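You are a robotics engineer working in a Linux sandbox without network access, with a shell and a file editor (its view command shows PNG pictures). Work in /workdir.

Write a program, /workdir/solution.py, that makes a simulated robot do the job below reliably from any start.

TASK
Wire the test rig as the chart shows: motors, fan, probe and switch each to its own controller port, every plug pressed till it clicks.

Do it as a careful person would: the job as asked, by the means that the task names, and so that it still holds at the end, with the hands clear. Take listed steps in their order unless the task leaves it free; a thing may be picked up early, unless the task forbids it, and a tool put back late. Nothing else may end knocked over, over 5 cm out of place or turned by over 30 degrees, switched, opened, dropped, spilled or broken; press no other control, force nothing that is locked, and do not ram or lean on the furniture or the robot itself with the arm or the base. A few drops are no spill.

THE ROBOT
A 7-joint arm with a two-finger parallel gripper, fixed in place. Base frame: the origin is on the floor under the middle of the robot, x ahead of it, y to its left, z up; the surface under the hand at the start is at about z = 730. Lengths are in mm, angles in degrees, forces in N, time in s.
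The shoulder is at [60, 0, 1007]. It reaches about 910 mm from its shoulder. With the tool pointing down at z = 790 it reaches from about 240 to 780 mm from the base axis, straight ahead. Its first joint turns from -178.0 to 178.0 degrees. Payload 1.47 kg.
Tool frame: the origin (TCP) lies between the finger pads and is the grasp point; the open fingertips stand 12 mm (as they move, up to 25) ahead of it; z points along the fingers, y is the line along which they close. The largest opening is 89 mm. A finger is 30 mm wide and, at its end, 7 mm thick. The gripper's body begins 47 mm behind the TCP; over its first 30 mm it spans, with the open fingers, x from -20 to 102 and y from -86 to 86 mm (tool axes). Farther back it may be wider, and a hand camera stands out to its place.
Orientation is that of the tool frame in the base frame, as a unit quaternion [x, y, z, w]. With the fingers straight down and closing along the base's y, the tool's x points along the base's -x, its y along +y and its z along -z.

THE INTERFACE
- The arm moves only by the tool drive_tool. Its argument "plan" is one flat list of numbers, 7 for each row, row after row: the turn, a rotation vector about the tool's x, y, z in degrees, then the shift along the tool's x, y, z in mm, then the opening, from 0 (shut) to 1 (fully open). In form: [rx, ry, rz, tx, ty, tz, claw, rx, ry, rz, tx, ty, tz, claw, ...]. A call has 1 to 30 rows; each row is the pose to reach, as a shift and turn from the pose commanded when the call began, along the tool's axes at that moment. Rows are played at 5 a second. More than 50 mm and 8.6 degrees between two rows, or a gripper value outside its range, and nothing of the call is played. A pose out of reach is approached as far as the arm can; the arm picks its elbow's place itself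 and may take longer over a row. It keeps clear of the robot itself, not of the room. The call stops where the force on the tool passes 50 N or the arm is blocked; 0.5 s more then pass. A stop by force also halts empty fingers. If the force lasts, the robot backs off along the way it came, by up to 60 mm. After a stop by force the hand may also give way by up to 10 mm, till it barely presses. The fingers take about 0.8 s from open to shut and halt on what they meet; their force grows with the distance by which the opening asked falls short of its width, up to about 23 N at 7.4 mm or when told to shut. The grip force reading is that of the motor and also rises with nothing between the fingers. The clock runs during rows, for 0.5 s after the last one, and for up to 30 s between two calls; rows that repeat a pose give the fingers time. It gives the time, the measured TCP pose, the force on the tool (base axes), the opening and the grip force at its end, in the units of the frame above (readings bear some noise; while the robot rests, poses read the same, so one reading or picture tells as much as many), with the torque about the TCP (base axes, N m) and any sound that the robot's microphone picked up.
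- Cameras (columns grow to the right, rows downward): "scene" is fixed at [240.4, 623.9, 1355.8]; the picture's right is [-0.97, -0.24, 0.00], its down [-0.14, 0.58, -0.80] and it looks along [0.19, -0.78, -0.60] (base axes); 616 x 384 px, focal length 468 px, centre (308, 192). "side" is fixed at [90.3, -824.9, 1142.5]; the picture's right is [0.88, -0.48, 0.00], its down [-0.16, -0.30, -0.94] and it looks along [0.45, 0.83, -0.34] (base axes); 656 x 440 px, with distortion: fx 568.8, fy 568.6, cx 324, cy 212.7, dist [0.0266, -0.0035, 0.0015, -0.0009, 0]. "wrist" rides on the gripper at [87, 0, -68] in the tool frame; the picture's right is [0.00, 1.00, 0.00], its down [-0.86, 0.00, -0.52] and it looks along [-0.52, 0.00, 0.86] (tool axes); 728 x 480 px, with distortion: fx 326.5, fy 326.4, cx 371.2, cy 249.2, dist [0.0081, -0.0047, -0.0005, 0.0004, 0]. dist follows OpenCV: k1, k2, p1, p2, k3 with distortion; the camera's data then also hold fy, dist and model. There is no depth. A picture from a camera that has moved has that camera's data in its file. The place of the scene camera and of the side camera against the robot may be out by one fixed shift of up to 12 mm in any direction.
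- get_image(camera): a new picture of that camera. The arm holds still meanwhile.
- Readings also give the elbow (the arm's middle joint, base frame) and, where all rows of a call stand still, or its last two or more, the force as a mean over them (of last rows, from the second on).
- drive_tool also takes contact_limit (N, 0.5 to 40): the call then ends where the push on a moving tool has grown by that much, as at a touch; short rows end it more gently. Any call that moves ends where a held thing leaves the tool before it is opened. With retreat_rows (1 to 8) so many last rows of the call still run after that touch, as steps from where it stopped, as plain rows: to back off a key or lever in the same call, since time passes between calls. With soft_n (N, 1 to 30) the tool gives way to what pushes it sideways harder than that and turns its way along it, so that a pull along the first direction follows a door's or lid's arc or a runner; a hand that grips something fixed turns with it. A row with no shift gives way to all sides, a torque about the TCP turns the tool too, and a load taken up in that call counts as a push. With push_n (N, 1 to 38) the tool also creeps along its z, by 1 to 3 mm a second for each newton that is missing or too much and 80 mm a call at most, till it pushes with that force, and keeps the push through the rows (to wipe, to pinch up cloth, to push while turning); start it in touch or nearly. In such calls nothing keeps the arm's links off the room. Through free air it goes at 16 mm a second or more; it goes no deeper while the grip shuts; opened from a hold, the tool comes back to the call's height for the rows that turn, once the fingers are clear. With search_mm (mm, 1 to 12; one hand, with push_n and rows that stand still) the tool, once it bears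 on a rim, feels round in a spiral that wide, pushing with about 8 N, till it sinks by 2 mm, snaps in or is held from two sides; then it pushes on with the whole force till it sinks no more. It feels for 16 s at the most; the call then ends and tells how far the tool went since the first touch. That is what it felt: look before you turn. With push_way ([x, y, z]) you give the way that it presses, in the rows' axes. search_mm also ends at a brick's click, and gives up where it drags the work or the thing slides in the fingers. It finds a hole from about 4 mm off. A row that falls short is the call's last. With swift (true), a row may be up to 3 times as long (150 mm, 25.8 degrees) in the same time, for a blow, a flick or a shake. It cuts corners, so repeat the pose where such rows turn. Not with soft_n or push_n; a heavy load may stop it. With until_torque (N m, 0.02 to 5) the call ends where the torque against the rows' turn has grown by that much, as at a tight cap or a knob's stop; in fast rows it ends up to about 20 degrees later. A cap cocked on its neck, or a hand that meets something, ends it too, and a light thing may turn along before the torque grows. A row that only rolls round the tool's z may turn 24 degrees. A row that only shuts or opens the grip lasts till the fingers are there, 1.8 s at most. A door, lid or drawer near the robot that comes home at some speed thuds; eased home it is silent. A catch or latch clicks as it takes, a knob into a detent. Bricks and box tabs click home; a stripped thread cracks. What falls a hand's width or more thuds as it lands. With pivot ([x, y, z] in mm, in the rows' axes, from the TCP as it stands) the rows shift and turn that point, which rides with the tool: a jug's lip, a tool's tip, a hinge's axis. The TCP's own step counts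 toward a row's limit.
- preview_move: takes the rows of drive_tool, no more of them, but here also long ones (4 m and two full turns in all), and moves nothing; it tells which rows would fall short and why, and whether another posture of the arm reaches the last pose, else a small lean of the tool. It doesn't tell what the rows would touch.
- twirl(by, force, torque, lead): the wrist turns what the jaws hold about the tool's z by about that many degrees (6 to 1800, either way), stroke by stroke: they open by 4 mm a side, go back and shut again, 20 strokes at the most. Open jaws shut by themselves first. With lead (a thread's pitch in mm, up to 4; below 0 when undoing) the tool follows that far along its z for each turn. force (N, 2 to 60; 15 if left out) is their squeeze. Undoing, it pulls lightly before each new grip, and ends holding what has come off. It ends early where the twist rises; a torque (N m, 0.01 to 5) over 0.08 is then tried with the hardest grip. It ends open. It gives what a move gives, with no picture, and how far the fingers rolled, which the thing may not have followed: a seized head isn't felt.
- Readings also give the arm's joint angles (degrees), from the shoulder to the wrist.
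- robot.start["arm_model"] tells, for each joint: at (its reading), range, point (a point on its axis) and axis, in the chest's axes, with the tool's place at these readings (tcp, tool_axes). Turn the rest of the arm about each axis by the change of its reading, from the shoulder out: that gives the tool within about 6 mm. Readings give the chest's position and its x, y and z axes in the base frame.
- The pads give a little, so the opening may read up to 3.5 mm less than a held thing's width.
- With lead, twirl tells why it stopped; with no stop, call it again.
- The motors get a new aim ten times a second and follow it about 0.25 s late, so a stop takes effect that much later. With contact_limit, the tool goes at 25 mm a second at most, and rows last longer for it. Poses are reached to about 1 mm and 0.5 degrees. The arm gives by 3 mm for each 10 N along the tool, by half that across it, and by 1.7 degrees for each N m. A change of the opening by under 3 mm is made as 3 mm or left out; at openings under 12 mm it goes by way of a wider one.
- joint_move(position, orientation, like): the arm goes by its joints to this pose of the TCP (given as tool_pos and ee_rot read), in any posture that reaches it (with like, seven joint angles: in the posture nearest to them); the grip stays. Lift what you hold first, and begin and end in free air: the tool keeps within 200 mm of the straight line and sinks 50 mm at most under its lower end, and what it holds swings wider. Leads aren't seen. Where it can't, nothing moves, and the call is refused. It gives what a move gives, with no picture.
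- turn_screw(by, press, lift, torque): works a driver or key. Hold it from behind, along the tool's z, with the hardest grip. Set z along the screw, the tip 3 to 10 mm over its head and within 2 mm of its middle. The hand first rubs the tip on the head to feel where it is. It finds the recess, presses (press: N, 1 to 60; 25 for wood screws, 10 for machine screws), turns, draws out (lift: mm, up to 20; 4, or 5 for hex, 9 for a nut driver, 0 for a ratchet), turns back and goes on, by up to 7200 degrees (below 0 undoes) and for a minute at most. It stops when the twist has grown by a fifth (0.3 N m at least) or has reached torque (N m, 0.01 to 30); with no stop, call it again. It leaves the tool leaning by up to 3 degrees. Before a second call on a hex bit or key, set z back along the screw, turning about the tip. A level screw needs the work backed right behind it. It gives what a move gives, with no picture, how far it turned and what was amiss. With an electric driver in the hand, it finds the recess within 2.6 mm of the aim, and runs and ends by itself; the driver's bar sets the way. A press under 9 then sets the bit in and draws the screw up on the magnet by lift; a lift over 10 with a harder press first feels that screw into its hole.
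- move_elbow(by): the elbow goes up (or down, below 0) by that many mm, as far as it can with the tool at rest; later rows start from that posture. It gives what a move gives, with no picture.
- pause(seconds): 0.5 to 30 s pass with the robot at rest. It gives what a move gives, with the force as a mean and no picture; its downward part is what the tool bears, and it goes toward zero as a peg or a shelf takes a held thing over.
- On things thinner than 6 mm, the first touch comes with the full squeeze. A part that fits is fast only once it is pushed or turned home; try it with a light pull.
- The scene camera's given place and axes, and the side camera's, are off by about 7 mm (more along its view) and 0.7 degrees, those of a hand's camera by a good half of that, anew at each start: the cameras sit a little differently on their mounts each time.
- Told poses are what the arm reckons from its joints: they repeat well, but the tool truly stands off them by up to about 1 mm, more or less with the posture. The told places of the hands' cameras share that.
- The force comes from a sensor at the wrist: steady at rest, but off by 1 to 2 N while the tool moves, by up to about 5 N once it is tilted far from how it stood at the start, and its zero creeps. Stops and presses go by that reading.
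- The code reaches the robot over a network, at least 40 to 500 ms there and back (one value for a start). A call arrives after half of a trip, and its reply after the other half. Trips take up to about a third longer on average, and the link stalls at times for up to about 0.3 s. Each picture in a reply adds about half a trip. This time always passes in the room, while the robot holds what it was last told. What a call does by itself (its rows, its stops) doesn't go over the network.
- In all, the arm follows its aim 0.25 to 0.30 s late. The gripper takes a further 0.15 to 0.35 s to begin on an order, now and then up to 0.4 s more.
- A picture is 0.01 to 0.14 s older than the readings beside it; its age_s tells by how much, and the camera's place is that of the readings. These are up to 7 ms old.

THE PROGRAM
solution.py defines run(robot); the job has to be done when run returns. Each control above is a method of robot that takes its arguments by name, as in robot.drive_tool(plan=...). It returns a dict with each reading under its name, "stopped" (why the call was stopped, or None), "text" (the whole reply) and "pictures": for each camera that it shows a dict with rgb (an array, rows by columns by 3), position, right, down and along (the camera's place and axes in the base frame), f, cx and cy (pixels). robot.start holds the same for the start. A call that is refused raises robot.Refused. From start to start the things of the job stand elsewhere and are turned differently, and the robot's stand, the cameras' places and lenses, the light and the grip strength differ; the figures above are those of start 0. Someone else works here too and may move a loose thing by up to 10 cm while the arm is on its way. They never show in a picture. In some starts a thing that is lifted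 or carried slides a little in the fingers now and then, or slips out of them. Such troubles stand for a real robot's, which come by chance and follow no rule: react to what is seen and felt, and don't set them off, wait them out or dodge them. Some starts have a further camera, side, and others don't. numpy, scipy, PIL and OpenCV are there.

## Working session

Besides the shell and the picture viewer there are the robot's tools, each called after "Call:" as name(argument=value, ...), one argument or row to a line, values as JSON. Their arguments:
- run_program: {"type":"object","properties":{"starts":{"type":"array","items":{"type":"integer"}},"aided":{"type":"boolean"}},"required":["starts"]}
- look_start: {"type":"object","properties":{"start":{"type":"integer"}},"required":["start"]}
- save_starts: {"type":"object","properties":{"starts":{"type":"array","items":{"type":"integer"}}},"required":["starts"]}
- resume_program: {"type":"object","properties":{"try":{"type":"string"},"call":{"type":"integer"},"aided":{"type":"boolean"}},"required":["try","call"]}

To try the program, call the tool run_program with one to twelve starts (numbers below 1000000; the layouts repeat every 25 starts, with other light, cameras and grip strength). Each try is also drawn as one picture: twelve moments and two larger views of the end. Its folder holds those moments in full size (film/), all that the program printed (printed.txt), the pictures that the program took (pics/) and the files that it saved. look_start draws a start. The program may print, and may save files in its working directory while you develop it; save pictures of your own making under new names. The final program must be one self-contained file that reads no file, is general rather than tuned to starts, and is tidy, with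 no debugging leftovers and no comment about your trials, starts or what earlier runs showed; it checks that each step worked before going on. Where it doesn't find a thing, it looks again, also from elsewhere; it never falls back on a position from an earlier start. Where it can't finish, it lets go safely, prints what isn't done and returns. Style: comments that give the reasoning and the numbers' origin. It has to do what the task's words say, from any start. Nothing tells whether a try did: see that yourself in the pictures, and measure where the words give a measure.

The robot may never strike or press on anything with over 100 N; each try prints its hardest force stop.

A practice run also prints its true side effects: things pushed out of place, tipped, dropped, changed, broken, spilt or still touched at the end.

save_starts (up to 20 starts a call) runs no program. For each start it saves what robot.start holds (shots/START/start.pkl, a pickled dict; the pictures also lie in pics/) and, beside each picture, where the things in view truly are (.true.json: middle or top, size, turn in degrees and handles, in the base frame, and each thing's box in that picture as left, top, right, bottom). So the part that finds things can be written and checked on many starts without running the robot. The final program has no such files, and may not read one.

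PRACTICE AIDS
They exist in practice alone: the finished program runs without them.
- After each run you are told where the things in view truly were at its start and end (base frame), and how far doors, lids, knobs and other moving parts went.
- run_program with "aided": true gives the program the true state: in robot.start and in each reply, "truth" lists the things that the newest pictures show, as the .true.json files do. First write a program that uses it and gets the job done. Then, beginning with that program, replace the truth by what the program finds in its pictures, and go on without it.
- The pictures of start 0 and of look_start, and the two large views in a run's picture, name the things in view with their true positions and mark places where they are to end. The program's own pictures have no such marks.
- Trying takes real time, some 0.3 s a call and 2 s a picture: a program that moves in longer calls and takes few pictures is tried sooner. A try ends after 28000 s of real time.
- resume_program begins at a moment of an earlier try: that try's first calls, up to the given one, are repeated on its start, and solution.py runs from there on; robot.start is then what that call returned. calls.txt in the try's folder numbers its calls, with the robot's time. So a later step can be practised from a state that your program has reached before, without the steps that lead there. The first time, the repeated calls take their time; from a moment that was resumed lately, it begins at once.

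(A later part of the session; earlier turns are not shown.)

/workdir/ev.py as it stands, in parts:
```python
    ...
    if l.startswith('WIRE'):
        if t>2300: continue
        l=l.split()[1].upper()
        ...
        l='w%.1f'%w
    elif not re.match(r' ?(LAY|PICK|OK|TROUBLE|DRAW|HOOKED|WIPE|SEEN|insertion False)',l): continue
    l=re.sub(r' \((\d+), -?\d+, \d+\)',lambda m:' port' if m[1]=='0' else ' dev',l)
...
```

```bash
cd /workdir && sed -i "s/LAY|PICK|OK/LAY|ROLL|REGRIP|BUG|PICK|OK/; s/r' ?(LAY/r' *(LAY/; s/if t>2300: continue/pass/" ev.py && for s in 26 28 29 30 34 35; do echo "== $s"; python ev.py 23 $s; done
```

```text
== 26
HEIGHT | 54 p14 PICK blu y-89 d1 r-3 [-78 -227 4] port | OK | 157 p26 PICK blu y102 r2 [-87 207 4] dev | 194 p30 !! fingers did not shut on blue's sides | 214 p33 PICK blu y101 [-85 232 4] dev | OK | END | 321 p45 PICK yel y-98 r1 [-147 -190 4] port | OK | 416 p57 LAY yel y126 r1 [-132 228 4] -> -127 [-185 -293 5] | 486 p62 PICK yel y-128 d-1 [-185 -293 4] dev | OK | COOLING | 596 p74 PICK red y94 r2 [-228 219 3] port | OK | 693 p86 PICK red y-160 r-1 [-199 -224 5] dev | OK | EXTRUDER | 796 p98 PICK bla y107 d1 r-1 [-200 122 3] port |  REGRIP | 973 p102  insertion False (-1.5, -1.3) 2 | 988 p102 !! black did not go in | 1004 p105 LAY bla y119 d22 [-197 118 6] along -12 op 30 -> 105 [-167 167 5] | 1050 p110 LAY bla y107 d21 r1 [-166 164 6] -> 110 [-207 242 5] | 1093 p115 LAY bla y113 d21 [-206 240 6] -> 133 [-204 244 5] | 1136 p120 LAY bla y126 d21 r2 [-206 244 7] along -12 op 30 -> 105 [-207 242 5] | 1177 p125 LAY bla y109 d21 r1 [-208 241 6] along -3 op 30 -> 128 [-205 243 5] | 1219 p130 LAY bla y122 d21 r1 [-206 243 6] along -6 op 30 -> 102 [-208 242 5] | 1260 p135 LAY bla y107 d21 r1 [-208 242 6] along -3 op 30 -> 127 [-205 243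 5] | 1304 p140 LAY bla y120 d21 r2 [-206 244 6] along 6 op 30 -> -111 [-187 -92 5] | 1362 p145 PICK bla y-109 d8 r20 [-232 -25 7] port | 1383 p147  ROLL 24 early 0.1 open 14.1 | 1403 p148  ROLL 24 early -0.1 open 14.1 | 1426 p149  ROLL 24 early -0.0 open 14.1 | 1446 p150  ROLL 24 early -0.9 open 14.1 | 1468 p151  ROLL 24 early -0.8 open 14.1 | 1482 p152 !! got no good grip on black | 1496 p155 LAY bla y-111 d7 r22 [-232 -14 7] along -3 op 30 -> -97 [-209 -192 5] | 1514 p157 w16.7 | 1546 p160 PICK bla y-72 d18 r11 [-212 -183 8] port | 1590 p165 !! black cannot reach its socket in this grip | GANTRY | 1610 p168 !! black does not show from near | 1641 p176 PICK bla y-71 d17 r9 [-212 -182 7] port | 1676 p180 !! black cannot reach its socket in this grip | 1694 p183 LAY bla y-71 d17 r9 [-213 -181 7] along -12 op 30 -> -71 [-192 -242 5] | 1738 p188 LAY bla y-66 d21 r4 [-197 -234 7] -> -122 [-185 -218 5] | 1782 p193 PICK bla y-74 d18 [-188 -212 6] port |  REGRIP | FORCE STOP | 1882 p198  insertion False (-1.5, 0) 1 | 1885 p198 !! black did not go in | 1904 p201 LAY bla y-93 d-1 r-31 [-98 -263 4] along 3 op 30 -> -99 [-128 -317 5] | 1922 p203 w16.7 | 1949 p206 PICK bla y-110 d-2 r2 [-130 -313 3] port | OK | 2048 p218 LAY bla y-168 r48 [52 85 20] -> 136 [-204 244 5] | 2073 p220 w16.7 | 2122 p223 PICK bla y178 d-2 r67 [-216 252 7] dev | OK | BED | 2233 p235 LAY bla y151 d1 r1 [-3 -258 4] -> 100 [-128 102 5] | 2319 p245 PICK bla y96 r1 [-129 103 4] port | OK | 2421 p257 LAY bla y-164 d22 r-2 [-129 -49 6] -> -127 [-185 -168 5] | 2476 p262 PICK bla y-133 d-1 r1 [-196 -170 3] dev | OK | EXTRUDER | 2579 p274 LAY bla y-171 d-2 r1 [-37 223 4] -> -100 [-128 -162 5] | 2665 p284 PICK bla y-89 [-136 -168 3] port |  WIPE [-11. 0.] |  WIPE [0. 9.] | OK | 2792 p296 PICK bla y114 d-1 [-132 185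 4] dev | OK | SEEN 0 12
== 28
HEIGHT | 50 p14 PICK blu y-88 d1 r-1 [-74 -250 5] port | OK | 140 p26 LAY blu y114 d3 r2 [-107 191 4] -> -128 [-185 -318 5] | 210 p31 PICK blu y-129 d4 [-185 -321 4] dev | OK | EXTRUDER | 313 p43 PICK bla y103 d4 r2 [-142 149 5] port | OK | 405 p55 PICK bla y-139 [-111 -272 4] dev | OK | END | 505 p67 PICK yel y-91 d1 r-1 [-151 -215 4] port | 524 p70 !! yellow cannot reach its socket in this grip | 541 p73 LAY yel y-91 d1 r-1 [-151 -215 4] along 3 op 30 -> -79 [-111 -217 5] | 581 p78 PICK yel y-80 r-1 [-111 -217 4] port | 634 p82 !! yellow did not go in | 650 p85 LAY yel y-87 d22 r-1 [-111 -215 7] along -12 op 30 -> -106 [-187 -267 5] | 693 p90 PICK yel y-112 d19 [-185 -263 6] port | 810 p95  insertion False (1.5, 0) 3 | 827 p95 !! yellow did not go in | 843 p98 LAY yel y-130 d24 r-5 [-181 -258 8] along -12 op 30 -> -102 [-108 -317 5] | 888 p103 LAY yel y-111 d22 [-107 -312 7] -> -129 [-205 -343 5] | 934 p108 LAY yel y-138 d21 [-201 -340 7] -> -128 [-165 -343 5] | 978 p113 LAY yel y-132 d22 r-5 [-165 -345 8] -> -112 [-166 -342 5] | 1021 p118 LAY yel y-128 d21 r-1 [-164 -342 8] along -12 op 30 -> -108 [-167 -342 5] | 1065 p123 LAY yel y-124 d20 r-1 [-164 -340 6] along -3 op 30 -> -139 [-183 -294 5] | 1112 p128 PICK yel y-152 d18 r-9 [-181 -298 7] port | OK | 1234 p142 LAY yel y152 d1 r2 [-169 81 4] -> -127 [-185 -293 5] | 1298 p147 PICK yel y-127 d-3 r5 [-186 -295 4] dev | OK | COOLING | 1401 p159 PICK red y-90 [-207 -216 4] port | OK | 1510 p171 PICK red y149 d2 r1 [-207 205 4] dev | OK | GANTRY | 1616 p183 LAY bla y-172 [1 -216 3] -> 100 [-128 102 5] | 1700 p193 PICK bla y96 d-2 [-135 104 4] port | OK | 1788 p205 LAY bla y-117 d15 r2 [-83 -218 5] -> -127 [-185 -193 5] | 1843 p210 PICK bla y-112 r28 [-190 -193 6] dev | 1863 p212  ROLL -50 early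 2.5 open 12.0 | OK | BED | 1954 p222 LAY bla y-176 r2 [38 215 4] -> -100 [-128 -162 5] | 2044 p232 PICK bla y87 d1 r2 [-93 205 4] port | OK | 2137 p244 PICK bla y-106 d11 r1 [-114 -172 6] dev | OK | SEEN 0 12
== 29
HEIGHT | 57 p14 PICK blu y-96 d1 [-129 -260 4] port | OK | 164 p26 LAY blu y117 d6 r1 [-106 186 4] -> -128 [-185 -318 5] | 242 p31 PICK blu y-128 d1 [-185 -319 4] dev | OK | END | 386 p43 PICK yel y-94 d1 r-1 [-148 -177 4] port | 410 p45 !! something lies under fingers beside yellow | 426 p48 LAY yel y-94 [-148 -177 4] along 3 op 30 -> -84 [-110 -217 5] | 473 p53 PICK yel y-85 d1 r-1 [-111 -217 3] port | OK | 587 p65 LAY yel y139 d6 r2 [-117 216 5] -> -118 [-146 -318 5] | 663 p70 PICK yel y-121 d1 [-146 -319 4] dev | OK | COOLING | 778 p82 PICK red y91 d1 r1 [-216 163 5] port | 801 p85 !! red cannot reach its socket in this grip | 821 p88 LAY red y91 d1 r2 [-216 164 4] along 3 op 30 -> 89 [-210 242 5] | 873 p93 PICK red y88 d2 r2 [-210 241 4] port | OK | 984 p105 PICK red y-159 d3 r2 [-217 -198 4] dev | OK | EXTRUDER | 1101 p117 PICK bla y89 d2 r2 [-164 184 4] port | OK | 1219 p129 PICK bla y-151 d1 r-1 [-156 -241 4] dev | OK | GANTRY | 1339 p141 LAY bla y180 d1 r1 [-37 -227 4] -> 100 [-128 102 5] | 1430 p151 PICK bla y97 d1 r1 [-132 104 4] port | OK | 1606 p163 LAY bla y-117 d12 [-105 -223 5] -> -122 [-165 -218 5] | 1664 p168 PICK bla y-106 d1 r45 [-173 -216 7] dev | 1692 p170  ROLL -45 early -0.7 open 10.0 | OK | BED | 1794 p180 LAY bla y177 d1 r2 [-27 225 4] -> -100 [-128 -162 5] | 1885 p190 PICK bla y93 d-1 r3 [-113 194 4] port | OK | 1991 p202 LAY bla y-110 d15 [-110 -154 6] -> -127 [-185 -168 5] | 2051 p207 PICK bla y-117 d2 r19 [-189 -166 6] dev | 2084 p209  ROLL 10 early -1.0 open 16.6 | 2093 p209 !! fingers did not shut on black's sides | 2112 p212 LAY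 bla y-116 d2 r25 [-190 -166 7] along -3 op 30 -> -95 [-189 -167 5] | 2132 p214 w17.0 | 2161 p217 LAY bla y-113 d1 r51 [-193 -173 8] -> -118 [-66 -217 5] | 2182 p219 w16.6 | 2224 p222 PICK bla y-75 d16 r-73 [-74 -237 9] dev | 2260 p224  ROLL 22 early -1.1 open 16.6 | 2272 p224 !! fingers did not shut on black's sides | 2291 p227 LAY bla y-75 d7 r-42 [-74 -239 8] along -3 op 30 -> -81 [-111 -242 5] | 2312 p229 w17.0 | 2342 p232 PICK bla y-90 d8 r-44 [-110 -240 8] dev | 2379 p234  ROLL 12 early 0.3 open 17.0 | 2392 p234 !! fingers did not shut on black's sides | 2411 p237 LAY bla y-94 d6 r-42 [-112 -241 8] along -3 op 30 -> -113 [-106 -242 5] | 2431 p239 w17.0 | 2459 p242 LAY bla y-94 d8 r-48 [-110 -241 8] -> -114 [-106 -242 5] | 2479 p244 w16.6 | 2507 p247 LAY bla y-96 d9 r-54 [-111 -243 9] along 6 op 30 -> 141 [-203 245 5] | 2529 p249 w16.3 | 2589 p252 PICK bla y136 d5 r-87 [-218 251 7] dev | OK | SEEN 0 12
== 30
HEIGHT | 58 p14 PICK blu y-88 d2 r-1 [-81 -252 4] port | OK | 176 p26 LAY blu y106 r1 [-97 171 3] -> -122 [-165 -343 5] | 256 p31 PICK blu y-123 d5 r-1 [-165 -344 4] dev | OK | END | 380 p43 PICK yel y-88 d4 r-1 [-151 -168 4] port | OK | 498 p55 LAY yel y137 d2 r2 [-128 226 4] -> -127 [-185 -293 5] | 579 p60 PICK yel y-127 r2 [-185 -295 4] dev | OK | COOLING | 698 p72 PICK red y90 d1 r2 [-216 194 4] port | OK | 819 p84 PICK red y-152 d-1 r-1 [-208 -229 4] dev | OK | EXTRUDER | 940 p96 PICK bla y99 d1 r3 [-180 111 4] port | OK | 1066 p108 PICK bla y-133 d-2 r-1 [-96 -282 4] dev | OK | GANTRY | 1187 p120 LAY bla y146 d-1 r2 [2 -221 4] -> 100 [-128 102 5] | 1283 p130 PICK bla y100 d1 r1 [-128 102 4] port | OK | 1410 p143 PICK bla y-137 d2 r-9 [-226 -145 5] dev | OK | BED | 1558 p155 LAY bla y157 d1 r2 [-18 217 4] -> -100 [-128 -162 5] | 1655 p165 PICK bla y85 d1 r1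 [-118 191 4] port | OK | 1778 p177 PICK bla y-93 d1 r9 [-111 -165 5] dev | OK | SEEN 0 12
== 34
HEIGHT | 88 p22 LAY blu y-91 r-1 [-80 -175 4] -> -96 [-109 -267 5] | 137 p27 PICK blu y-96 d1 [-109 -267 4] port | OK | 246 p39 LAY blu y106 r1 [-95 190 4] -> -130 [-204 -318 5] | 321 p44 PICK blu y-130 d1 r1 [-205 -319 4] dev | OK | END | 432 p56 PICK yel y-90 d1 r-1 [-123 -197 4] port | 448 p58 !! something lies under fingers beside yellow | 463 p61 LAY yel y-90 d1 r-1 [-123 -197 5] along 3 op 30 -> -107 [-187 -217 5] | 510 p66 PICK yel y-107 d3 r-1 [-188 -218 4] port | OK | 618 p78 LAY yel y122 d-3 r1 [-127 210 4] -> -133 [-204 -269 5] | 691 p83 PICK yel y-133 d1 r-2 [-205 -268 4] dev | OK | COOLING | 799 p95 PICK red y-88 d1 [-202 -153 4] port | OK | 907 p107 PICK red y144 r2 [-168 234 4] dev | OK | EXTRUDER | 1024 p119 PICK bla y95 r1 [-182 114 4] port | OK | 1130 p131 PICK bla y-140 d-1 [-119 -269 3] dev | OK | GANTRY | 1238 p143 LAY bla y-151 d-1 r-1 [21 -225 4] -> 100 [-128 102 5] | 1327 p153 PICK bla y106 d-1 r-63 [-136 99 7] port | OK | 1438 p165 LAY bla y-87 d16 r-74 [-88 -222 9] -> -119 [-146 -218 5] | 1480 p167 w9.9 | 1518 p170 LAY bla y-119 r-40 [-155 -214 7] -> -133 [-204 -169 5] | 1554 p172 w17.2 | 1592 p175 LAY bla y-136 r-39 [-204 -168 7] -> 136 [-204 244 5] | 1622 p177 w17.2 | 1674 p180 PICK bla y130 d1 r-17 [-202 249 6] dev | 1699 p182  ROLL -16 early 0.4 open 14.0 | OK | BED | 1804 p192 LAY bla y-171 r2 [46 212 4] -> -100 [-128 -162 5] | 1897 p202 PICK bla y91 d1 r1 [-104 198 4] port | FORCE STOP | OK | 2013 p214 PICK bla y-109 d9 r6 [-116 -169 6] dev | OK | SEEN 0 12
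== 35
HEIGHT | 52 p14 PICK blu y-91 d1 [-98 -265 4] port | OK | 145 p26 LAY blu y119 d10 r1 [-107 175 6] -> -128 [-185 -318 5] | 230 p31 PICK blu y-129 d5 [-184 -319 5] dev | OK | END | 332 p43 PICK yel y-85 [-108 -199 4] port | 347 p45 !! something lies under fingers beside yellow | 361 p48 LAY yel y-85 [-108 -199 4] along 3 op 30 -> -82 [-91 -267 5] | 403 p53 PICK yel y-83 d1 [-91 -267 5] port | OK | 503 p65 LAY yel y144 d5 r2 [-154 178 5] along -3 op 24 -> -107 [-87 -342 5] | 578 p70 PICK yel y-107 d1 [-87 -342 4] dev | OK | COOLING | 680 p82 PICK red y100 d2 r1 [-169 141 4] port | 697 p84 !! something lies under fingers beside red | 712 p87 LAY red y100 d2 r2 [-169 141 5] along 3 op 30 -> 89 [-130 167 5] | 753 p92 PICK red y87 d1 [-129 167 4] port | 770 p94 !! something lies under fingers beside red | 786 p97 LAY red y87 d2 [-129 167 5] along 3 op 30 -> 104 [-208 242 5] | 831 p102 PICK red y103 d1 r3 [-208 243 4] port | OK | 923 p114 LAY red y-122 d-1 [-166 -229 5] along 15 op 30 -> -115 [-126 -292 5] | 974 p119 PICK red y-126 d1 r9 [-144 -325 6] dev | OK | EXTRUDER | 1075 p131 PICK bla y72 d1 r1 [-131 208 4] port | OK | 1167 p143 PICK bla y-162 d-1 r1 [-180 -214 5] dev | OK | GANTRY | 1268 p155 LAY bla y151 d-4 r2 [-15 -232 4] -> 100 [-128 102 5] | 1348 p165 PICK bla y99 d1 r1 [-129 102 5] port | OK | 1460 p177 PICK bla y-126 d16 r-90 [-180 -178 9] dev | OK | BED | 1561 p189 LAY bla y160 r1 [-18 218 4] -> -100 [-128 -162 5] | 1644 p199 PICK bla y87 d1 [-114 192 4] port | OK | 1737 p211 LAY bla y-115 d3 [-115 -166 4] -> -127 [-185 -168 5] | 1789 p216 PICK bla y-111 d1 r22 [-190 -167 7] dev | 1816 p218  ROLL 0 early -0.1 open 17.5 | 1824 p218 !! fingers did not shut on black's sides | 1840 p221 LAY bla y-110 r31 [-193 -171 7] along -3 op 30 -> -89 [-190 -167 5] | 1856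 p223 w17.2 | 1881 p226 LAY bla y-107 r46 [-193 -172 8] -> -118 [-66 -217 5] | 1899 p228 w17.2 | 1937 p231 PICK bla y-87 d1 r8 [-66 -222 5] dev | OK | SEEN 0 12
```

```bash
cd /workdir && for s in 27 31 32; do echo "== $s"; python ev.py 23 $s; done
```

```text
== 27
EXTRUDER | 59 p14 PICK bla y99 d1 r2 [-155 144 4] port | OK | 168 p26 PICK bla y-80 d1 r-1 [-70 -266 4] dev | OK | 270 p35 SEEN 0 aaaaddllu 2 | HEIGHT | 284 p38 PICK blu y100 d-2 r-86 [-125 254 7] port | OK | 385 p47 SEEN 0 aaaaddll 3 | 385 p47 !! a was not seen | 427 p59 SEEN 1 aaaaddll 3 | 427 p59 !! a was not seen | 500 p74 LAY blu y14 d11 r70 [121 101 36] along -36 op 30 -> -122 [-165 -343 5] | 524 p76 w3.6 | 533 p76 !! a lead has snagged | 602 p91 LAY blu y27 d2 r-25 [19 111 48] -> 127 [-185 168 5] | 624 p93 w17.3 | 627 p93 POP | 671 p96 LAY blu y135 d23 r2 [-182 175 7] -> 136 [-204 194 5] | 718 p101 LAY blu y131 d22 r-83 [-202 192 5] along -3 op 30 -> 111 [-207 192 5] | 765 p106 LAY blu y122 d23 r-81 [-203 195 5] along -12 op 30 -> 143 [-203 195 5] | 812 p111 LAY blu y134 d23 r2 [-201 191 7] along -3 op 30 -> 114 [-206 192 5] | 859 p116 LAY blu y124 d22 r-79 [-203 193 5] along -6 op 30 -> -105 [-68 -342 5] | 917 p118 POP | 939 p121 !! blue does not show from near | 976 p133 SEEN 2 aaaaddlll 1 | 976 p133 !! a was not seen | 1028 p145 SEEN 3 aaaaddlll 1 | 1028 p145 !! a was not seen | 1063 p150 SEEN 0 aaaaddlll 1 | HEIGHT | 1063 p150 !! a was not seen | 1107 p162 SEEN 1 aaaaddlll 1 | 1107 p162 !! a was not seen | 1157 p174 SEEN 2 aaaaddlll 1 | 1157 p174 !! a was not seen | 1211 p186 SEEN 3 aaaaddlll 1 | 1211 p186 !! a was not seen | 1262 p198 SEEN 4 aaaaddlll 1 | 1262 p198 !! a was not seen | 1314 p210 SEEN 5 aaaaddlll 1 | 1314 p210 !! a was not seen | 1365 p222 SEEN 6 aaaaddlll 1 | 1365 p222 !! a was not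 seen | 1416 p234 SEEN 7 aaaaddlll 1 | 1416 p234 !! a was not seen | 1468 p246 SEEN 8 aaaaddlll 1 | 1468 p246 !! a was not seen | 1523 p258 SEEN 9 aaaaddllu 1 | 1543 p261 !! blue does not show from near | 1590 p273 SEEN 9 aaaaddlll 1 | 1590 p273 !! a was not seen | 1644 p285 SEEN 10 aaaaddlll 1 | 1644 p285 !! a was not seen | 1677 p290 SEEN 0 aaaaddlll 1 | END | 1690 p293 PICK yel y71 d2 r1 [-138 -10 5] port | OK | 1793 p302 SEEN 0 aaaaddll 2 | 1809 p305 LAY yel y-52 d16 r-1 [67 -271 6] along -3 op 24 -> -118 [-146 -318 5] | 1879 p310 LAY yel y-131 d18 r-22 [-151 -332 9] -> -111 [-147 -317 5] | 1900 p312 w16.7 | 1927 p315 LAY yel y-134 d18 r-35 [-154 -329 9] along -12 op 30 -> -114 [-146 -317 5] | 1947 p317 w16.7 | 1975 p320 LAY yel y-133 d19 r-38 [-153 -326 9] along -3 op 30 -> -112 [-147 -317 5] | 1996 p322 w17.3 | 2023 p325 LAY yel y-130 d18 r-21 [-152 -327 8] along 6 op 30 -> -109 [-147 -317 5] | 2043 p327 w17.3 | 2070 p330 LAY yel y-128 d18 r-39 [-152 -326 9] along -3 op 30 -> -137 [-184 -219 5] | 2090 p332 w17.3 | 2133 p335 !! yellow does not show from near | 2153 p340 SEEN 0 aaaaaaddu 2 | 2153 p340 !! a was not seen | 2218 p355 LAY yel y-163 d18 r-40 [-225 -234 12] -> -103 [-68 -342 5] | 2237 p357 w17.3 | 2281 p360 PICK yel y-94 d2 r-10 [-79 -379 5] dev | OK | 2385 p369 SEEN 0 aaaaadd 3 | GANTRY | 2400 p372 LAY bla y-97 d27 r-73 [-20 -145 23] -> -109 [-107 -292 5] | 2422 p374 w10.1 | 2461 p377 LAY bla y179 d-35 r70 [-126 -256 13] -> -158 [-182 -347 5] | 2481 p379 w10.1 | 2512 p382 LAY bla y169 d-1 r-84 [-123 -324 9] -> 130 [-104 -156 5] | 2532 p384 w10.1 | 2566 p387 LAY bla y114 d-32 r31 [-112 -158 9] -> 112 [-147 -57 5] | 2586 p389 w17.3 | 2615 p392 LAY bla y121 d-23 r8 [-137 -83 8] -> 113 [-166 42 5] | 2666 p397 LAY bla y110 d-18 r1 [-135 -25 7] -> 106 [-167 142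 5] | 2720 p402 !! black does not show from near | 2740 p407 SEEN 0 aaaaadd 3 | 2754 p410 LAY bla y88 d-12 r2 [-138 32 5] -> 81 [-91 192 5] | 2788 p412 !! a lead has snagged | 2816 p417 SEEN 0 aaaaadd 3 | 2830 p420 LAY bla y77 d-10 r1 [-116 79 5] -> 99 [-208 217 5] | 2861 p422 POP | 2882 p425 PICK bla y105 d13 r-86 [-174 184 8] port | 3044 p430  insertion False (1.5, 0) 3 | 3060 p430 !! black did not go in
== 31
HEIGHT | 55 p14 PICK blu y-87 d1 [-70 -276 4] port | OK | 168 p26 LAY blu y124 d1 [-123 174 4] -> -128 [-185 -318 5] | 244 p31 PICK blu y-128 r2 [-184 -319 4] dev | OK | END | 364 p43 PICK yel y-75 d-1 r1 [-109 -154 4] port | OK | 479 p55 PICK yel y143 d1 r1 [-205 198 4] dev | OK | 586 p64 SEEN 0 aaaaadd 4 | COOLING | 601 p67 PICK red y93 d1 r1 [-181 266 4] port |  REGRIP | 706 p71  insertion False (1.5, 0) 1 | 724 p71 !! red did not go in | 747 p74 LAY red y91 d22 r-1 [-180 262 7] along -12 op 30 -> -99 [-208 -117 5] | 812 p79 PICK red y-60 d-6 r89 [-210 -81 7] port | OK | 954 p88 SEEN 0 aaaaad 5 | 967 p91 PICK red y-86 d-7 r-24 [-118 -185 7] dev | 990 p93  ROLL -22 early -1.0 open 14.0 | 996 p93 !! something lies under fingers beside red | 1018 p93 POP | 1043 p96 !! red does not show from near | 1118 p111 LAY red y62 d-23 r-28 [-127 -218 10] -> -115 [-126 -292 5] | 1140 p113 w17.2 | 1180 p116 LAY red y-118 d25 r48 [-106 -348 10] along -15 op 30 -> -119 [-106 -318 5] | 1200 p118 w16.4 | 1230 p121 PICK red y-86 d10 r90 [-96 -360 7] dev | OK | HOOKED [717.6 101.5 787.1] [2.8 1.3 -0.5] | EXTRUDER | 1367 p134 LAY bla y9 d18 r35 [48 10 32] -> 107 [-187 167 5] | 1392 p136 w17.2 | 1436 p139 LAY bla y105 d30 [-186 162 8] -> 125 [-185 168 5] | 1485 p144 LAY bla y116 d20 [-186 170 6] along -12 op 30 -> 95 [-129 242 5] | 1536 p149 PICK bla y82 d20 [-117 239 6] port | 1671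 p154  insertion False (1.5, 0) 2 | 1689 p154 !! black did not go in | 1712 p157 !! black does not show from near | 1752 p169 SEEN 1 aaaaad 5 | 1776 p172 PICK bla y-118 d-2 r1 [-183 -150 4] port | 1802 p175 !! arm met something on its way | 1868 p190 PICK bla y-113 d-1 r-83 [-162 -153 7] port | OK | 1972 p202 LAY bla y-176 d-2 r80 [-107 216 6] -> -123 [-165 -243 5] | 1994 p204 w10.0 | 2048 p207 LAY bla y-84 d-12 r-20 [-170 -251 7] -> -105 [-168 -242 5] | 2098 p212 LAY bla y-82 d-12 r-17 [-165 -247 7] along -12 op 30 -> -103 [-168 -242 5] | 2119 p214 w14.8 | 2147 p217 LAY bla y-81 d-8 r-13 [-165 -246 6] along -3 op 30 -> -102 [-168 -242 5] | 2168 p219 w16.4 | 2196 p222 LAY bla y-81 d-10 r-15 [-167 -245 7] along 6 op 30 -> -102 [-68 -292 5] | 2217 p224 w16.4 | 2257 p227 PICK bla y-78 d-6 r-1 [-70 -301 4] dev | OK | GANTRY | 2385 p239 LAY bla y153 d-3 [86 -247 4] -> 100 [-128 102 5] | 2483 p249 DRAW bla y-22 d-1 [-66 -10 4] -90 11 70 | 2514 p252 LAY bla y-26 d-1 [-74 -31 3] along -3 op 24 -> -62 [-153 -118 5] | 2568 p257 PICK bla y-61 d-1 [-153 -118 3] port | OK | 2676 p266 SEEN 0 aaadd 8 | 2693 p269 PICK bla y71 [-51 228 4] dev | OK | BED | 2811 p281 LAY bla y177 d-1 r1 [-10 197 3] along 0 op 24 -> -100 [-128 -162 5] | 2908 p291 PICK bla y98 [-135 192 3] port | OK
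== 32
END | 62 p14 PICK yel y-89 d-5 r-9 [-79 -261 7] port | OK | 258 p27 LAY yel y144 d7 r1 [-151 182 5] -> 114 [-126 242 5] | 316 p32 PICK yel y130 d2 r1 [-129 247 4] dev | OK | HEIGHT | 446 p44 PICK blu y-96 d-3 r-1 [-132 -275 4] port | OK | 575 p56 LAY blu y82 d1 r1 [-87 143 4] -> -128 [-185 -318 5] | 654 p61 LAY blu y-133 d26 r1 [-182 -317 7] -> -153 [-182 -321 5] | 704 p66 LAY blu y-140 d22 r15 [-177 -316 8] along -12 op 30 -> -135 [-144 -319 5] | 756 p71 LAY blu y-132 d22 r18 [-142 -313 9] -> -112 [-147 -317 5] | 778 p73 w14.8 | 809 p76 LAY blu y-125 d23 r10 [-146 -320 7] along -12 op 30 -> -145 [-143 -320 5] | 861 p81 LAY blu y-135 d20 r18 [-139 -311 8] along -3 op 30 -> -145 [-203 -220 5] | 882 p83 w16.8 | 926 p86 LAY blu y-167 d25 r24 [-207 -223 11] -> 127 [-185 168 5] | 947 p88 w16.8 | 998 p91 LAY blu y117 d26 r10 [-186 164 8] -> 118 [-66 217 5] | 1021 p93 w14.8 | 1065 p96 LAY blu y105 d20 r2 [-68 222 7] -> 131 [-104 244 5] | 1120 p101 LAY blu y121 d25 r-20 [-107 241 9] -> 128 [-145 218 5] | 1142 p103 w14.8 | 1172 p106 LAY blu y128 d28 r-26 [-148 218 10] -> 148 [-143 220 5] | 1193 p108 w17.2 | 1222 p111 LAY blu y127 d31 r-63 [-149 218 11] along -12 op 30 -> 146 [-143 220 5] | 1244 p113 w9.9 | COOLING | 1273 p116 PICK red y91 d2 r2 [-220 260 5] port | OK | 1375 p125 SEEN 0 aaaaaa 4 | 1375 p125 !! a was not seen | 1427 p137 SEEN 1 aaaaaau 4 | 1427 p137 !! a was not seen+ | 1547 p161 SEEN 3 aaaaaau 4 | 1547 p161 !! a was not seen | 1607 p173 SEEN 4 aaaaauu 4 | 1607 p173 !! a was not seen | 1662 p185 SEEN 5 aaaaaa 4 | 1662 p185 !! a was not seen | 1722 p197 SEEN 6 aaaaaau 4 | 1722 p197 !! a was not seen | 1783 p209 SEEN 7 aaaaaau 4 | 1783 p209 !! a was not seen | 1841 p221 SEEN 8 aaaaaau 4 | 1841 p221 !! a was not seen | 1902 p233 SEEN 9 aaaaaau 4 | 1902 p233 !! a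 was not seen | 1960 p245 SEEN 10 aaaaaau 4 | 1960 p245 !! a was not seen | 2024 p257 SEEN 11 aaaaaau 4 | 2024 p257 !! a was not seen | 2060 p262 SEEN 0 aaaaaa 4 | HEIGHT | 2060 p262 !! a was not seen | 2109 p274 SEEN 1 aaaaaau 4 | 2131 p277 LAY blu y125 d24 r-89 [-144 216 9] -> -128 [-185 -318 5] | 2153 p279 w9.9 | 2211 p282 LAY blu y-111 d24 r-89 [-190 -325 8] -> -132 [-184 -319 5] | 2233 p284 w9.9 | 2264 p287 LAY blu y-112 d23 r-89 [-188 -321 8] along -12 op 30 -> -132 [-184 -319 5] | 2285 p289 w9.9 | 2316 p292 LAY blu y-108 d24 r-89 [-185 -319 8] along -3 op 30 -> -108 [-87 -342 5] | 2339 p294 w9.9 | 2385 p297 LAY blu y-76 d22 r-89 [-88 -353 8] -> -117 [-86 -342 5] | 2407 p299 w9.9 | 2438 p302 LAY blu y-84 d20 r86 [-88 -353 9] along -12 op 30 -> 127 [-185 168 5] | 2461 p304 w9.9 | 2519 p307 LAY blu y113 d28 r74 [-190 167 10] -> 118 [-66 217 5] | 2542 p309 w9.9 | 2586 p312 LAY blu y92 d34 r59 [-75 220 12] -> 117 [-106 242 5] | 2612 p314 w9.9 | 2642 p317 LAY blu y115 d26 r-81 [-107 242 9] -> 135 [-104 244 5] | 2664 p319 w9.9 | 2692 p322 LAY blu y111 d24 r90 [-109 240 9] along -15 op 30 -> 130 [-104 243 5] | 2713 p324 w9.9 | 2744 p327 LAY blu y112 d27 r-90 [-106 237 11] along -3 op 30 -> 139 [-203 94 5] | 2765 p329 w9.9 | EXTRUDER | 2811 p332 DRAW bla y-81 d1 [-58 32 4] -90 11 70 | 2850 p335 LAY bla y-73 [-65 32 5] along -27 op 30 -> -92 [-129 8 5] | 2871 p337 w0.8 | 2871 p337 !! fingers missed black | 2888 p340 LAY bla y-82 r-1 [-76 28 4] along 0 op 24 -> -97 [-129 7 5]
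```

```bash
cd /workdir && for s in 33 36 37; do echo "== $s"; python ev.py 23 $s; done
```

```text
== 33
END | 50 p14 PICK yel y85 d-2 [-129 147 3] port | OK | 141 p26 PICK yel y-99 d4 r1 [-167 -258 4] dev | OK | HEIGHT | 244 p38 LAY blu y-90 d-1 [-85 -171 4] -> -122 [-185 -143 5] | 288 p43 PICK blu y-125 r1 [-186 -145 3] port | OK | 383 p55 LAY blu y103 d-2 r-2 [-79 236 5] -> -128 [-185 -318 5] | 456 p60 PICK blu y-128 d-1 r3 [-186 -319 4] dev | OK | COOLING | 555 p72 LAY red y167 d12 r-83 [-61 -99 11] along 0 op 24 -> -164 [-162 -222 5] | 588 p74 w9.9 | 621 p77 LAY red y-137 d-2 r-85 [-160 -214 6] -> -110 [-87 -267 5] | 654 p79 w9.9 | 681 p82 !! red does not show from near | 710 p90 PICK red y-127 d-4 r-1 [-55 -373 4] port | OK | 808 p102 PICK red y-146 d-4 r-88 [-131 -231 6] dev | OK | EXTRUDER | 922 p116 PICK bla y-87 d-2 r1 [-126 -165 3] port | OK | 1017 p128 PICK bla y150 d2 r1 [-185 246 4] dev | OK | GANTRY | 1118 p140 LAY bla y-174 d-1 r-1 [26 -261 4] -> 100 [-128 102 5] | 1202 p150 PICK bla y95 d2 [-135 103 4] port | OK | 1287 p162 LAY bla y-103 d11 r-1 [-71 -225 5] -> -127 [-185 -193 5] | 1341 p167 PICK bla y-113 d3 r20 [-190 -192 7] dev | 1366 p169  ROLL 19 early -1.4 open 14.1 | 1370 p169 !! something lies under fingers beside black | 1388 p169 !! arm met something on its way | 1444 p184 PICK bla y-109 d-9 r54 [-215 -71 8] dev | 1466 p186  ROLL -35 early -0.5 open 9.9 | 1483 p187  ROLL -35 early -1.3 open 9.9 |  WIPE [-11. 0.] |  WIPE [0. 9.] | 1541 p189  insertion False (0, 0) 0 | 1560 p189 !! black did not go in | 1576 p192 LAY bla y-35 d-19 r88 [-199 -63 9] -> -125 [-105 -243 5] | 1593 p194 w9.9 | 1634 p197 LAY bla y-110 d-17 r2 [-117 -263 7] -> -130 [-104 -243 5] | 1677 p202 LAY bla y-107 d-15 r1 [-113 -250 6] along -3 op 30 -> -127 [-105 -243 5] | 1721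 p207 LAY bla y-106 d-14 r1 [-112 -249 6] along -3 op 30 -> -126 [-105 -243 5] | 1765 p212 LAY bla y-107 d-16 r2 [-112 -248 6] along -3 op 30 -> -140 [-203 -119 5] | 1825 p217 LAY bla y-139 d-16 r-2 [-226 -122 6] -> 136 [-204 244 5] | 1888 p222 LAY bla y132 d-16 [-202 243 6] -> 112 [-207 242 5] | 1932 p227 LAY bla y118 d-17 r-2 [-207 241 6] along -3 op 30 -> 138 [-204 244 5] | GANTRY | 1966 p229 !! a was not seen | 2018 p244 LAY bla y133 d-16 [-203 244 6] -> -127 [-185 -193 5] | 2084 p249 LAY bla y-115 d-16 r1 [-192 -198 7] -> -134 [-184 -194 5] | 2126 p254 LAY bla y-114 d-16 r2 [-191 -198 6] along -3 op 30 -> -125 [-105 -243 5] | 2182 p259 LAY bla y-110 d-17 r7 [-111 -249 8] -> -129 [-104 -243 5] | 2227 p264 LAY bla y-113 d-18 r7 [-111 -251 8] along -3 op 30 -> -133 [-104 -244 5] | 2269 p269 LAY bla y-113 d-19 r7 [-111 -250 8] along -3 op 30 -> -133 [-104 -244 5] | 2311 p274 LAY bla y-115 d-18 r6 [-111 -251 8] along 6 op 30 -> -145 [-203 -95 5] | 2372 p279 LAY bla y-143 d-17 r-1 [-231 -104 6] -> -121 [-205 -93 5] | 2414 p284 LAY bla y-136 d-17 r-1 [-233 -100 5] -> -113 [-206 -92 5] | 2456 p289 LAY bla y-129 d-18 r-2 [-237 -100 7] along -3 op 30 -> -127 [-205 -93 5] | 2498 p294 LAY bla y-137 d-24 r-2 [-231 -101 7] along 6 op 30 -> 144 [-203 195 5]
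== 36
HEIGHT | 54 p14 PICK blu y-90 d1 r-1 [-78 -228 4] port | 111 p18 !! blue did not go in | 128 p21 LAY blu y-101 d22 [-81 -224 6] along -12 op 30 -> -95 [-69 -292 5] | 176 p26 LAY blu y-98 d21 [-69 -288 7] -> -117 [-66 -292 5] | 222 p31 LAY blu y-109 d21 r1 [-66 -293 6] along -12 op 30 -> -135 [-204 -319 5] | 278 p36 LAY blu y-138 d24 r1 [-199 -317 7] -> -118 [-206 -318 5] | 324 p41 LAY blu y-127 d23 r1 [-203 -317 7] along -12 op 30 -> -147 [-203 -320 5] | 370 p46 LAY blu y-144 d25 r-8 [-199 -320 8] along -3 op 30 -> -125 [-205 -318 5] | 390 p48 w15.2 | 416 p51 LAY blu y-132 d24 r2 [-203 -317 7] along -6 op 30 -> -152 [-202 -321 5] | 462 p56 LAY blu y-145 d24 r-2 [-201 -320 7] along -3 op 30 -> -125 [-205 -318 5] | 508 p61 LAY blu y-133 d23 r1 [-201 -317 7] along 6 op 30 -> -153 [-202 -321 5] | 554 p66 LAY blu y-154 d24 r-4 [-203 -323 7] along -6 op 30 -> -135 [-204 -319 5] | 601 p71 LAY blu y-140 d24 [-201 -318 7] -> -121 [-205 -318 5] | END | 649 p76 PICK yel y-67 d4 r-1 [-110 -256 4] port | 670 p79 !! yellow cannot reach its socket in this grip | 689 p82 LAY yel y-67 d4 r-1 [-110 -256 4] along 3 op 30 -> -91 [-189 -292 5] | 738 p87 LAY yel y-103 d-5 r15 [-190 -293 12] along -3 op 30 -> -111 [-207 -267 5] | 757 p89 w15.5 | 782 p92 PICK yel y-118 d3 r-1 [-207 -284 3] port | OK | 890 p104 PICK yel y107 d-2 r1 [-196 116 3] dev | OK | 983 p113 SEEN 0 aaaaaaddu 2 | HEIGHT | 994 p116 PICK blu y-133 d13 [-194 -298 5] port | OK | 1097 p126 SEEN 0 aaaaaadd 3 | 1097 p126 !! a was not seen | 1139 p138 SEEN 1 aaaaaadd 3 | 1139 p138 !! a was not seen | 1219 p153 !! blue does not show from near | 1266 p165 SEEN 2 aaaaddu 3 | 1288 p168 !! blue does not show from near | 1333 p180 SEEN 3 aaaaaadd 3 | 1333 p180 !! a was not seen | 1390 p192 SEEN 4 aaaaaadd 3 | 1390 p192 !! a was not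 seen | 1446 p204 SEEN 5 aaaaaadd 3 | 1446 p204 !! a was not seen | 1507 p216 SEEN 6 aaaaaadd 3 | 1507 p216 !! a was not seen | 1560 p228 SEEN 7 aaaaaadd 3 | 1560 p228 !! a was not seen | 1614 p240 SEEN 8 aaaaaadd 3 | 1614 p240 !! a was not seen | 1675 p252 SEEN 9 aaaaaadd 3 | 1675 p252 !! a was not seen | 1731 p264 SEEN 10 aaaaaadd 3 | 1731 p264 !! a was not seen | 1762 p269 SEEN 0 aaaaaadd 3 | COOLING | 1777 p272 PICK red y95 [-154 110 3] port | OK | 1866 p281 SEEN 0 aaaaaad 4 | 1877 p284 PICK red y-133 d-2 [-125 -299 4] dev | OK | 1977 p293 SEEN 0 aaaaaa 5 | EXTRUDER | 1989 p296 PICK bla y-99 d3 [-177 -199 3] port | OK | 2092 p305 SEEN 0 aaaaa 6 | 2105 p308 PICK bla y173 d-1 r1 [-214 185 3] dev | OK | 2208 p317 SEEN 0 aaaa 7 | GANTRY | 2222 p320 LAY bla y174 d3 r2 [106 -203 5] -> 100 [-128 102 5] | 2309 p327 SEEN 0 aaaa 7 | 2322 p330 PICK bla y101 d1 r-13 [-130 100 5] port | OK | 2406 p339 SEEN 0 aaa 8 | 2418 p342 PICK bla y-77 d1 r-1 [-77 -261 4] dev | OK | 2517 p351 SEEN 0 aa 9 | BED | 2532 p354 LAY bla y166 d2 r2 [-39 221 4] -> -100 [-128 -162 5] | 2606 p361 SEEN 0 aa 9 | 2620 p364 PICK bla y94 [-114 194 4] port | OK | 2706 p373 SEEN 0 a 10 | 2719 p376 LAY bla y-114 d5 r-1 [-117 -173 4] -> -127 [-185 -168 5] | 2775 p381 PICK bla y-117 d-1 r22 [-189 -169 6] dev | 2800 p383  ROLL 18 early -0.4 open 13.9 | 2806 p383 !! something lies under fingers beside black | 2825 p383 POP | 2825 p383 !! arm met something on its way | 2864 p395 SEEN 1 a 10 | 2887 p398 LAY bla y88 d-1 r-4 [-84 -7 4] -> -118 [-66 -217 5]
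== 37
HEIGHT | 48 p14 PICK blu y-92 d2 r-3 [-90 -217 4] port | 62 p16 !! something lies under fingers beside blue | 76 p19 LAY blu y-92 d2 r-3 [-90 -217 4] along 3 op 30 -> -88 [-70 -317 5] | 120 p24 PICK blu y-88 d3 r-3 [-70 -316 4] port | OK | 212 p36 LAY blu y106 r5 [-93 141 4] along -12 op 30 -> -122 [-165 -343 5] | 280 p41 PICK blu y-117 d2 [-166 -346 3] dev | OK | END | 384 p53 PICK yel y92 d1 r3 [-110 152 3] port | OK | 464 p62 SEEN 0 aaaaaddl 3 | 476 p65 PICK yel y-140 d-8 r-1 [-104 -289 4] dev | OK | COOLING | 577 p77 LAY red y54 d-8 r2 [-131 115 4] -> 101 [-168 167 5] | 622 p82 PICK red y90 d-7 r2 [-168 171 4] port | OK | 714 p94 PICK red y-102 r-5 [-176 -237 3] dev | 909 p98  insertion False (-6, 0) 1 | 928 p98 !! red did not go in | 948 p101 LAY red y-96 d27 r7 [-170 -236 6] along -12 op 30 -> -115 [-126 -292 5] | 1001 p106 LAY red y-92 d23 r2 [-116 -313 7] -> -89 [-90 -292 5] | 1045 p111 PICK red y-68 d17 r-2 [-92 -289 7] dev | 1137 p116  insertion False (-1.5, 0) 1 | 1159 p116 !! red did not go in | 1180 p119 LAY red y-27 d36 r29 [-100 -264 10] -> -141 [-223 -195 5] | 1198 p121 w16.9 | 1237 p124 PICK red y-115 d18 r12 [-237 -217 7] dev |  REGRIP | 1332 p128  insertion False (-1.5, 0) 1 | 1351 p128 !! red did not go in | 1370 p131 LAY red y-55 d37 r36 [-218 -192 10] -> 123 [-165 243 5] | 1387 p133 w12.0 | 1412 p133 POP | 1412 p133 !! a lead has snagged | 1434 p138 SEEN 0 aaaaaadd 5 | 1447 p141 LAY red y9 d5 r46 [-45 45 41] -> -129 [-205 -268 5] | 1466 p143 w9.9 | 1512 p146 LAY red y-126 d-15 r-65 [-195 -292 8] -> -124 [-165 -268 5] | 1530 p148 w9.9 | 1556 p151 !! red does not show from near | 1573 p156 SEEN 0 aaaaaadd 5 | 1584 p159 !! red does not show from near | 1600 p164 SEEN 0 aaaaaadd 5 | 1611 p167 LAY red y-3 d-8 r-13 [-112 -62 7] along 9 op 30 -> 138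 [-204 169 5] | 1629 p169 w0.0 | 1629 p169 !! fingers missed red | COOLING | 1643 p172 LAY red y-176 d-18 r22 [-181 -260 8] -> -103 [-68 -317 5] | 1660 p174 w16.9 | 1696 p177 PICK red y-119 r13 [-69 -323 5] dev | 1718 p179  ROLL 15 early -0.4 open 14.0 | OK | 1797 p186 SEEN 0 aaaaaad 6 | EXTRUDER | 1808 p189 LAY bla y161 d1 r3 [36 -206 4] -> 100 [-128 102 5] | 1877 p196 SEEN 0 aaaaaad 6 | 1889 p199 PICK bla y100 d-3 r2 [-128 103 3] port | OK | 1967 p208 SEEN 0 aaaaad 7 | 1978 p211 LAY bla y-138 d14 r14 [-125 -206 6] -> -114 [-126 -267 5] | 2028 p216 PICK bla y-102 d11 r39 [-135 -275 9] dev | OK | 2139 p226 SEEN 0 aaaad 8 | GANTRY | 2150 p229 LAY bla y34 d-10 r-89 [-64 -41 5] along -36 op 30 -> 57 [-114 18 5] | 2169 p231 w2.9 | 2194 p234 LAY bla y67 d-16 r-87 [-105 22 7] -> 100 [-208 42 5] | 2212 p236 w9.9 | 2239 p239 LAY bla y78 d-6 r-90 [-200 48 3] along 15 op 24 -> 84 [-210 142 5] | 2257 p241 w9.9 | 2283 p244 LAY bla y83 d-21 r88 [-209 145 5] along 3 op 30 -> 104 [-208 142 5] | 2302 p246 w9.9 | 2324 p249 LAY bla y91 d-7 r-86 [-208 137 5] along 3 op 30 -> 91 [-209 242 5] | 2342 p251 w9.9 | 2369 p254 PICK bla y62 d-1 r-88 [-206 242 5] port | 2404 p257 !! black cannot reach its socket in this grip | 2420 p260 LAY bla y61 r-88 [-208 242 6] along 3 op 30 -> 42 [-115 244 5] | 2438 p262 w9.9 | 2463 p265 LAY bla y32 r-85 [-115 244 7] -> -71 [-212 -42 5] | 2479 p267 w9.9 | 2513 p270 LAY bla y-91 d2 r-77 [-208 -40 5] -> -72 [-112 -142 5] | 2538 p272 w9.9 | 2567 p275 LAY bla y-95 d-4 r-85 [-112 -141 7] -> -117 [-206 -167 5] | 2610 p277 w9.9 | 2636 p280 LAY bla y-132 d-7 r-84 [-207 -167 6] -> -117 [-206 -267 5] | 2682 p282 w9.9 | 2709 p285 LAY bla y-125 d-5 r-82 [-206 -267 6] -> 97 [-129 142 5] | 2754 p287 w9.9 | BED | 2795 p290 DRAW bla y135 d-8 r-89 [-185 28 8] 90 11 70 | 2823 p293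 LAY bla y141 d-14 r53 [-189 17 9] -> 126 [-185 93 5] | 2841 p295 w16.9 | 2866 p298 LAY bla y115 d-13 r70 [-178 98 8] -> 112 [-207 192 5] | 2883 p300 w9.9
```

```bash
cd /workdir && cat raw.py pr.py | head -60; python raw.py 23 36 54 112 | cut -c1-150
```

```text
import sys,re
run,s,lo,hi=map(int,sys.argv[1:5]); t=0; q=len(sys.argv)>5
for l in open(f'runs/{run:03d}_start{s}/log.txt'):
    m=re.match(r'   t(\d+) ',l)
    if m: t=int(m[1])
    if lo<=t<=hi:
        l=re.sub(r' +',' ',l.rstrip()).replace('[ ','[').replace(' ]',']')
        if not q: l=re.sub(r' q \[.*?\]','',l)
        l=l.replace('the push on the tool grew by','+').replace('contact force','')
        print(l[:150])
import sys,re
run,s,lo,hi=map(int,sys.argv[1:5]); t=0; F=None; out=''
for l in open(f'runs/{run:03d}_start{s}/log.txt'):
    m=re.match(r'   t(\d+) .*? F \[(.*?)\]',l)
    if m: t=int(m[1]); F=[round(float(v)) for v in m[2].split()]
    if lo<=t<=hi:
        m=re.match(r'   press \[(.*?)\] depth (\S+) push (\S+) (.*)',l)
        if m and (float(m[3])>2 or m[4]!='[]'): out+=' %s/%.0f(%d,%d)'%(m[2],float(m[3]),F[0],F[1])+('*' if m[4]!='[]' else '')
        m=re.match(r'  touch (\(.*?\))',l)
        if m: out+=' <'+m[1].replace(' ','')+'|'
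        if l.startswith('  insertion'): print(out); out=''
 t54 [396.5 -187.5 891.4] F [0.3 -0.2 -0.1] op 0.0
PIC 14
 INSPECT <blue [420.5 -193.1 734.5] y-90 d1 r-1 s0.93> [-78.2 -228. 4.5] 3 moved [-0.2 0.1 0.3]
PICK <blue [420.5 -193.1 734.5] y-90 d1 r-1 s0.93> [-78.2 -228. 4.5] (0, -80, 40)
 t57 [396.4 -187.5 891.3] F [-0.1 -0.3 0.] op 30.0
travel 2 -4
 t60 [512.1 -197. 976.8] F [-0.5 0.1 0.] op 30.0
 t62 [419.5 -173.5 865.6] F [0.2 0.2 -0.2] op 30.0
PIC 15
 refind <blue [421.2 -191.8 734.5] y-90 d2 r1 s1.00> [-1.3 0.7 0.1]
 t66 [421.9 -170.9 815.6] F [-0.4 -0.4 0.2] op 30.0
 t69 [421.2 -171. 773.5] F [-0.1 0. -0.1] op 30.0
PIC 16
 refind <blue [420.9 -191.6 734.4] y-90 d1 r1 s1.00> [-0.2 -0.3 -0.1]
 t71 [420.7 -170.8 761.9] F [0.4 0.4 0.1] op 30.0
 t73 [421.1 -171.1 754.8] F [0.2 0.4 0.4] op 30.0 stopped in row 7: the force on the tool changed by
 t74 [421. -171.2 754.8] F [0.3 0.3 0.4] op 30.0
 t77 [420.9 -171.2 756.] F [0.2 0.1 0.] op 13.9
 grip early -0.8 high 0.0 gap 0.6 open 13.9
PIC 17
 band -0.4 0.98
 t79 [420.1 -171.3 800.4] F [0.4 0.4 -0.4] op 13.9
 t81 [425.3 -160.9 815.7] F [0. 0.4 0.] op 13.9
 t83 [430.6 -149.8 826.4] F [-0.1 0.1 -0.1] op 13.9
 t85 [437.2 -135.5 837.] F [-0.1 0.6 -0.3] op 13.9
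 t86 [458. -89.7 873.8] F [-0.2 0. -0.2] op 13.9
 t89 [477.8 -45.3 873.2] F [-0.2 -0.3 -0.3] op 13.9
 t91 [478.6 -44.3 843.3] F [0.1 -0.4 0.1] op 13.9
 t93 [475.6 -44.7 810.2] F [-2.2 0.3 -2.2] op 13.9
PIC 18
 band -5.2 0.93
 t97 [477.2 -45.4 874.9] F [-0.4 -0.2 0.2] op 13.9
 t99 [478.5 -45. 873.2] F [-0.2 -0.2 -0.1] op 13.9
 t101 [457.3 -90.8 873.7] F [-0.4 0. -0.1] op 13.9
 t102 [437.2 -136.1 837.1] F [-0.3 0.5 -0.1] op 13.9
 t104 [430.2 -149.4 825.6] F [-0.3 0.1 0.] op 13.9
 t106 [425.8 -161. 815.5] F [-0.2 -0.1 0.2] op 13.9
 t108 [420.9 -171. 800.7] F [-0.1 0.4 -0.1] op 13.9
 t111 [421.3 -171.4 757.8] F [0.2 0.2 0.1] op 13.9
TROUBLE the blue plug did not go in
```

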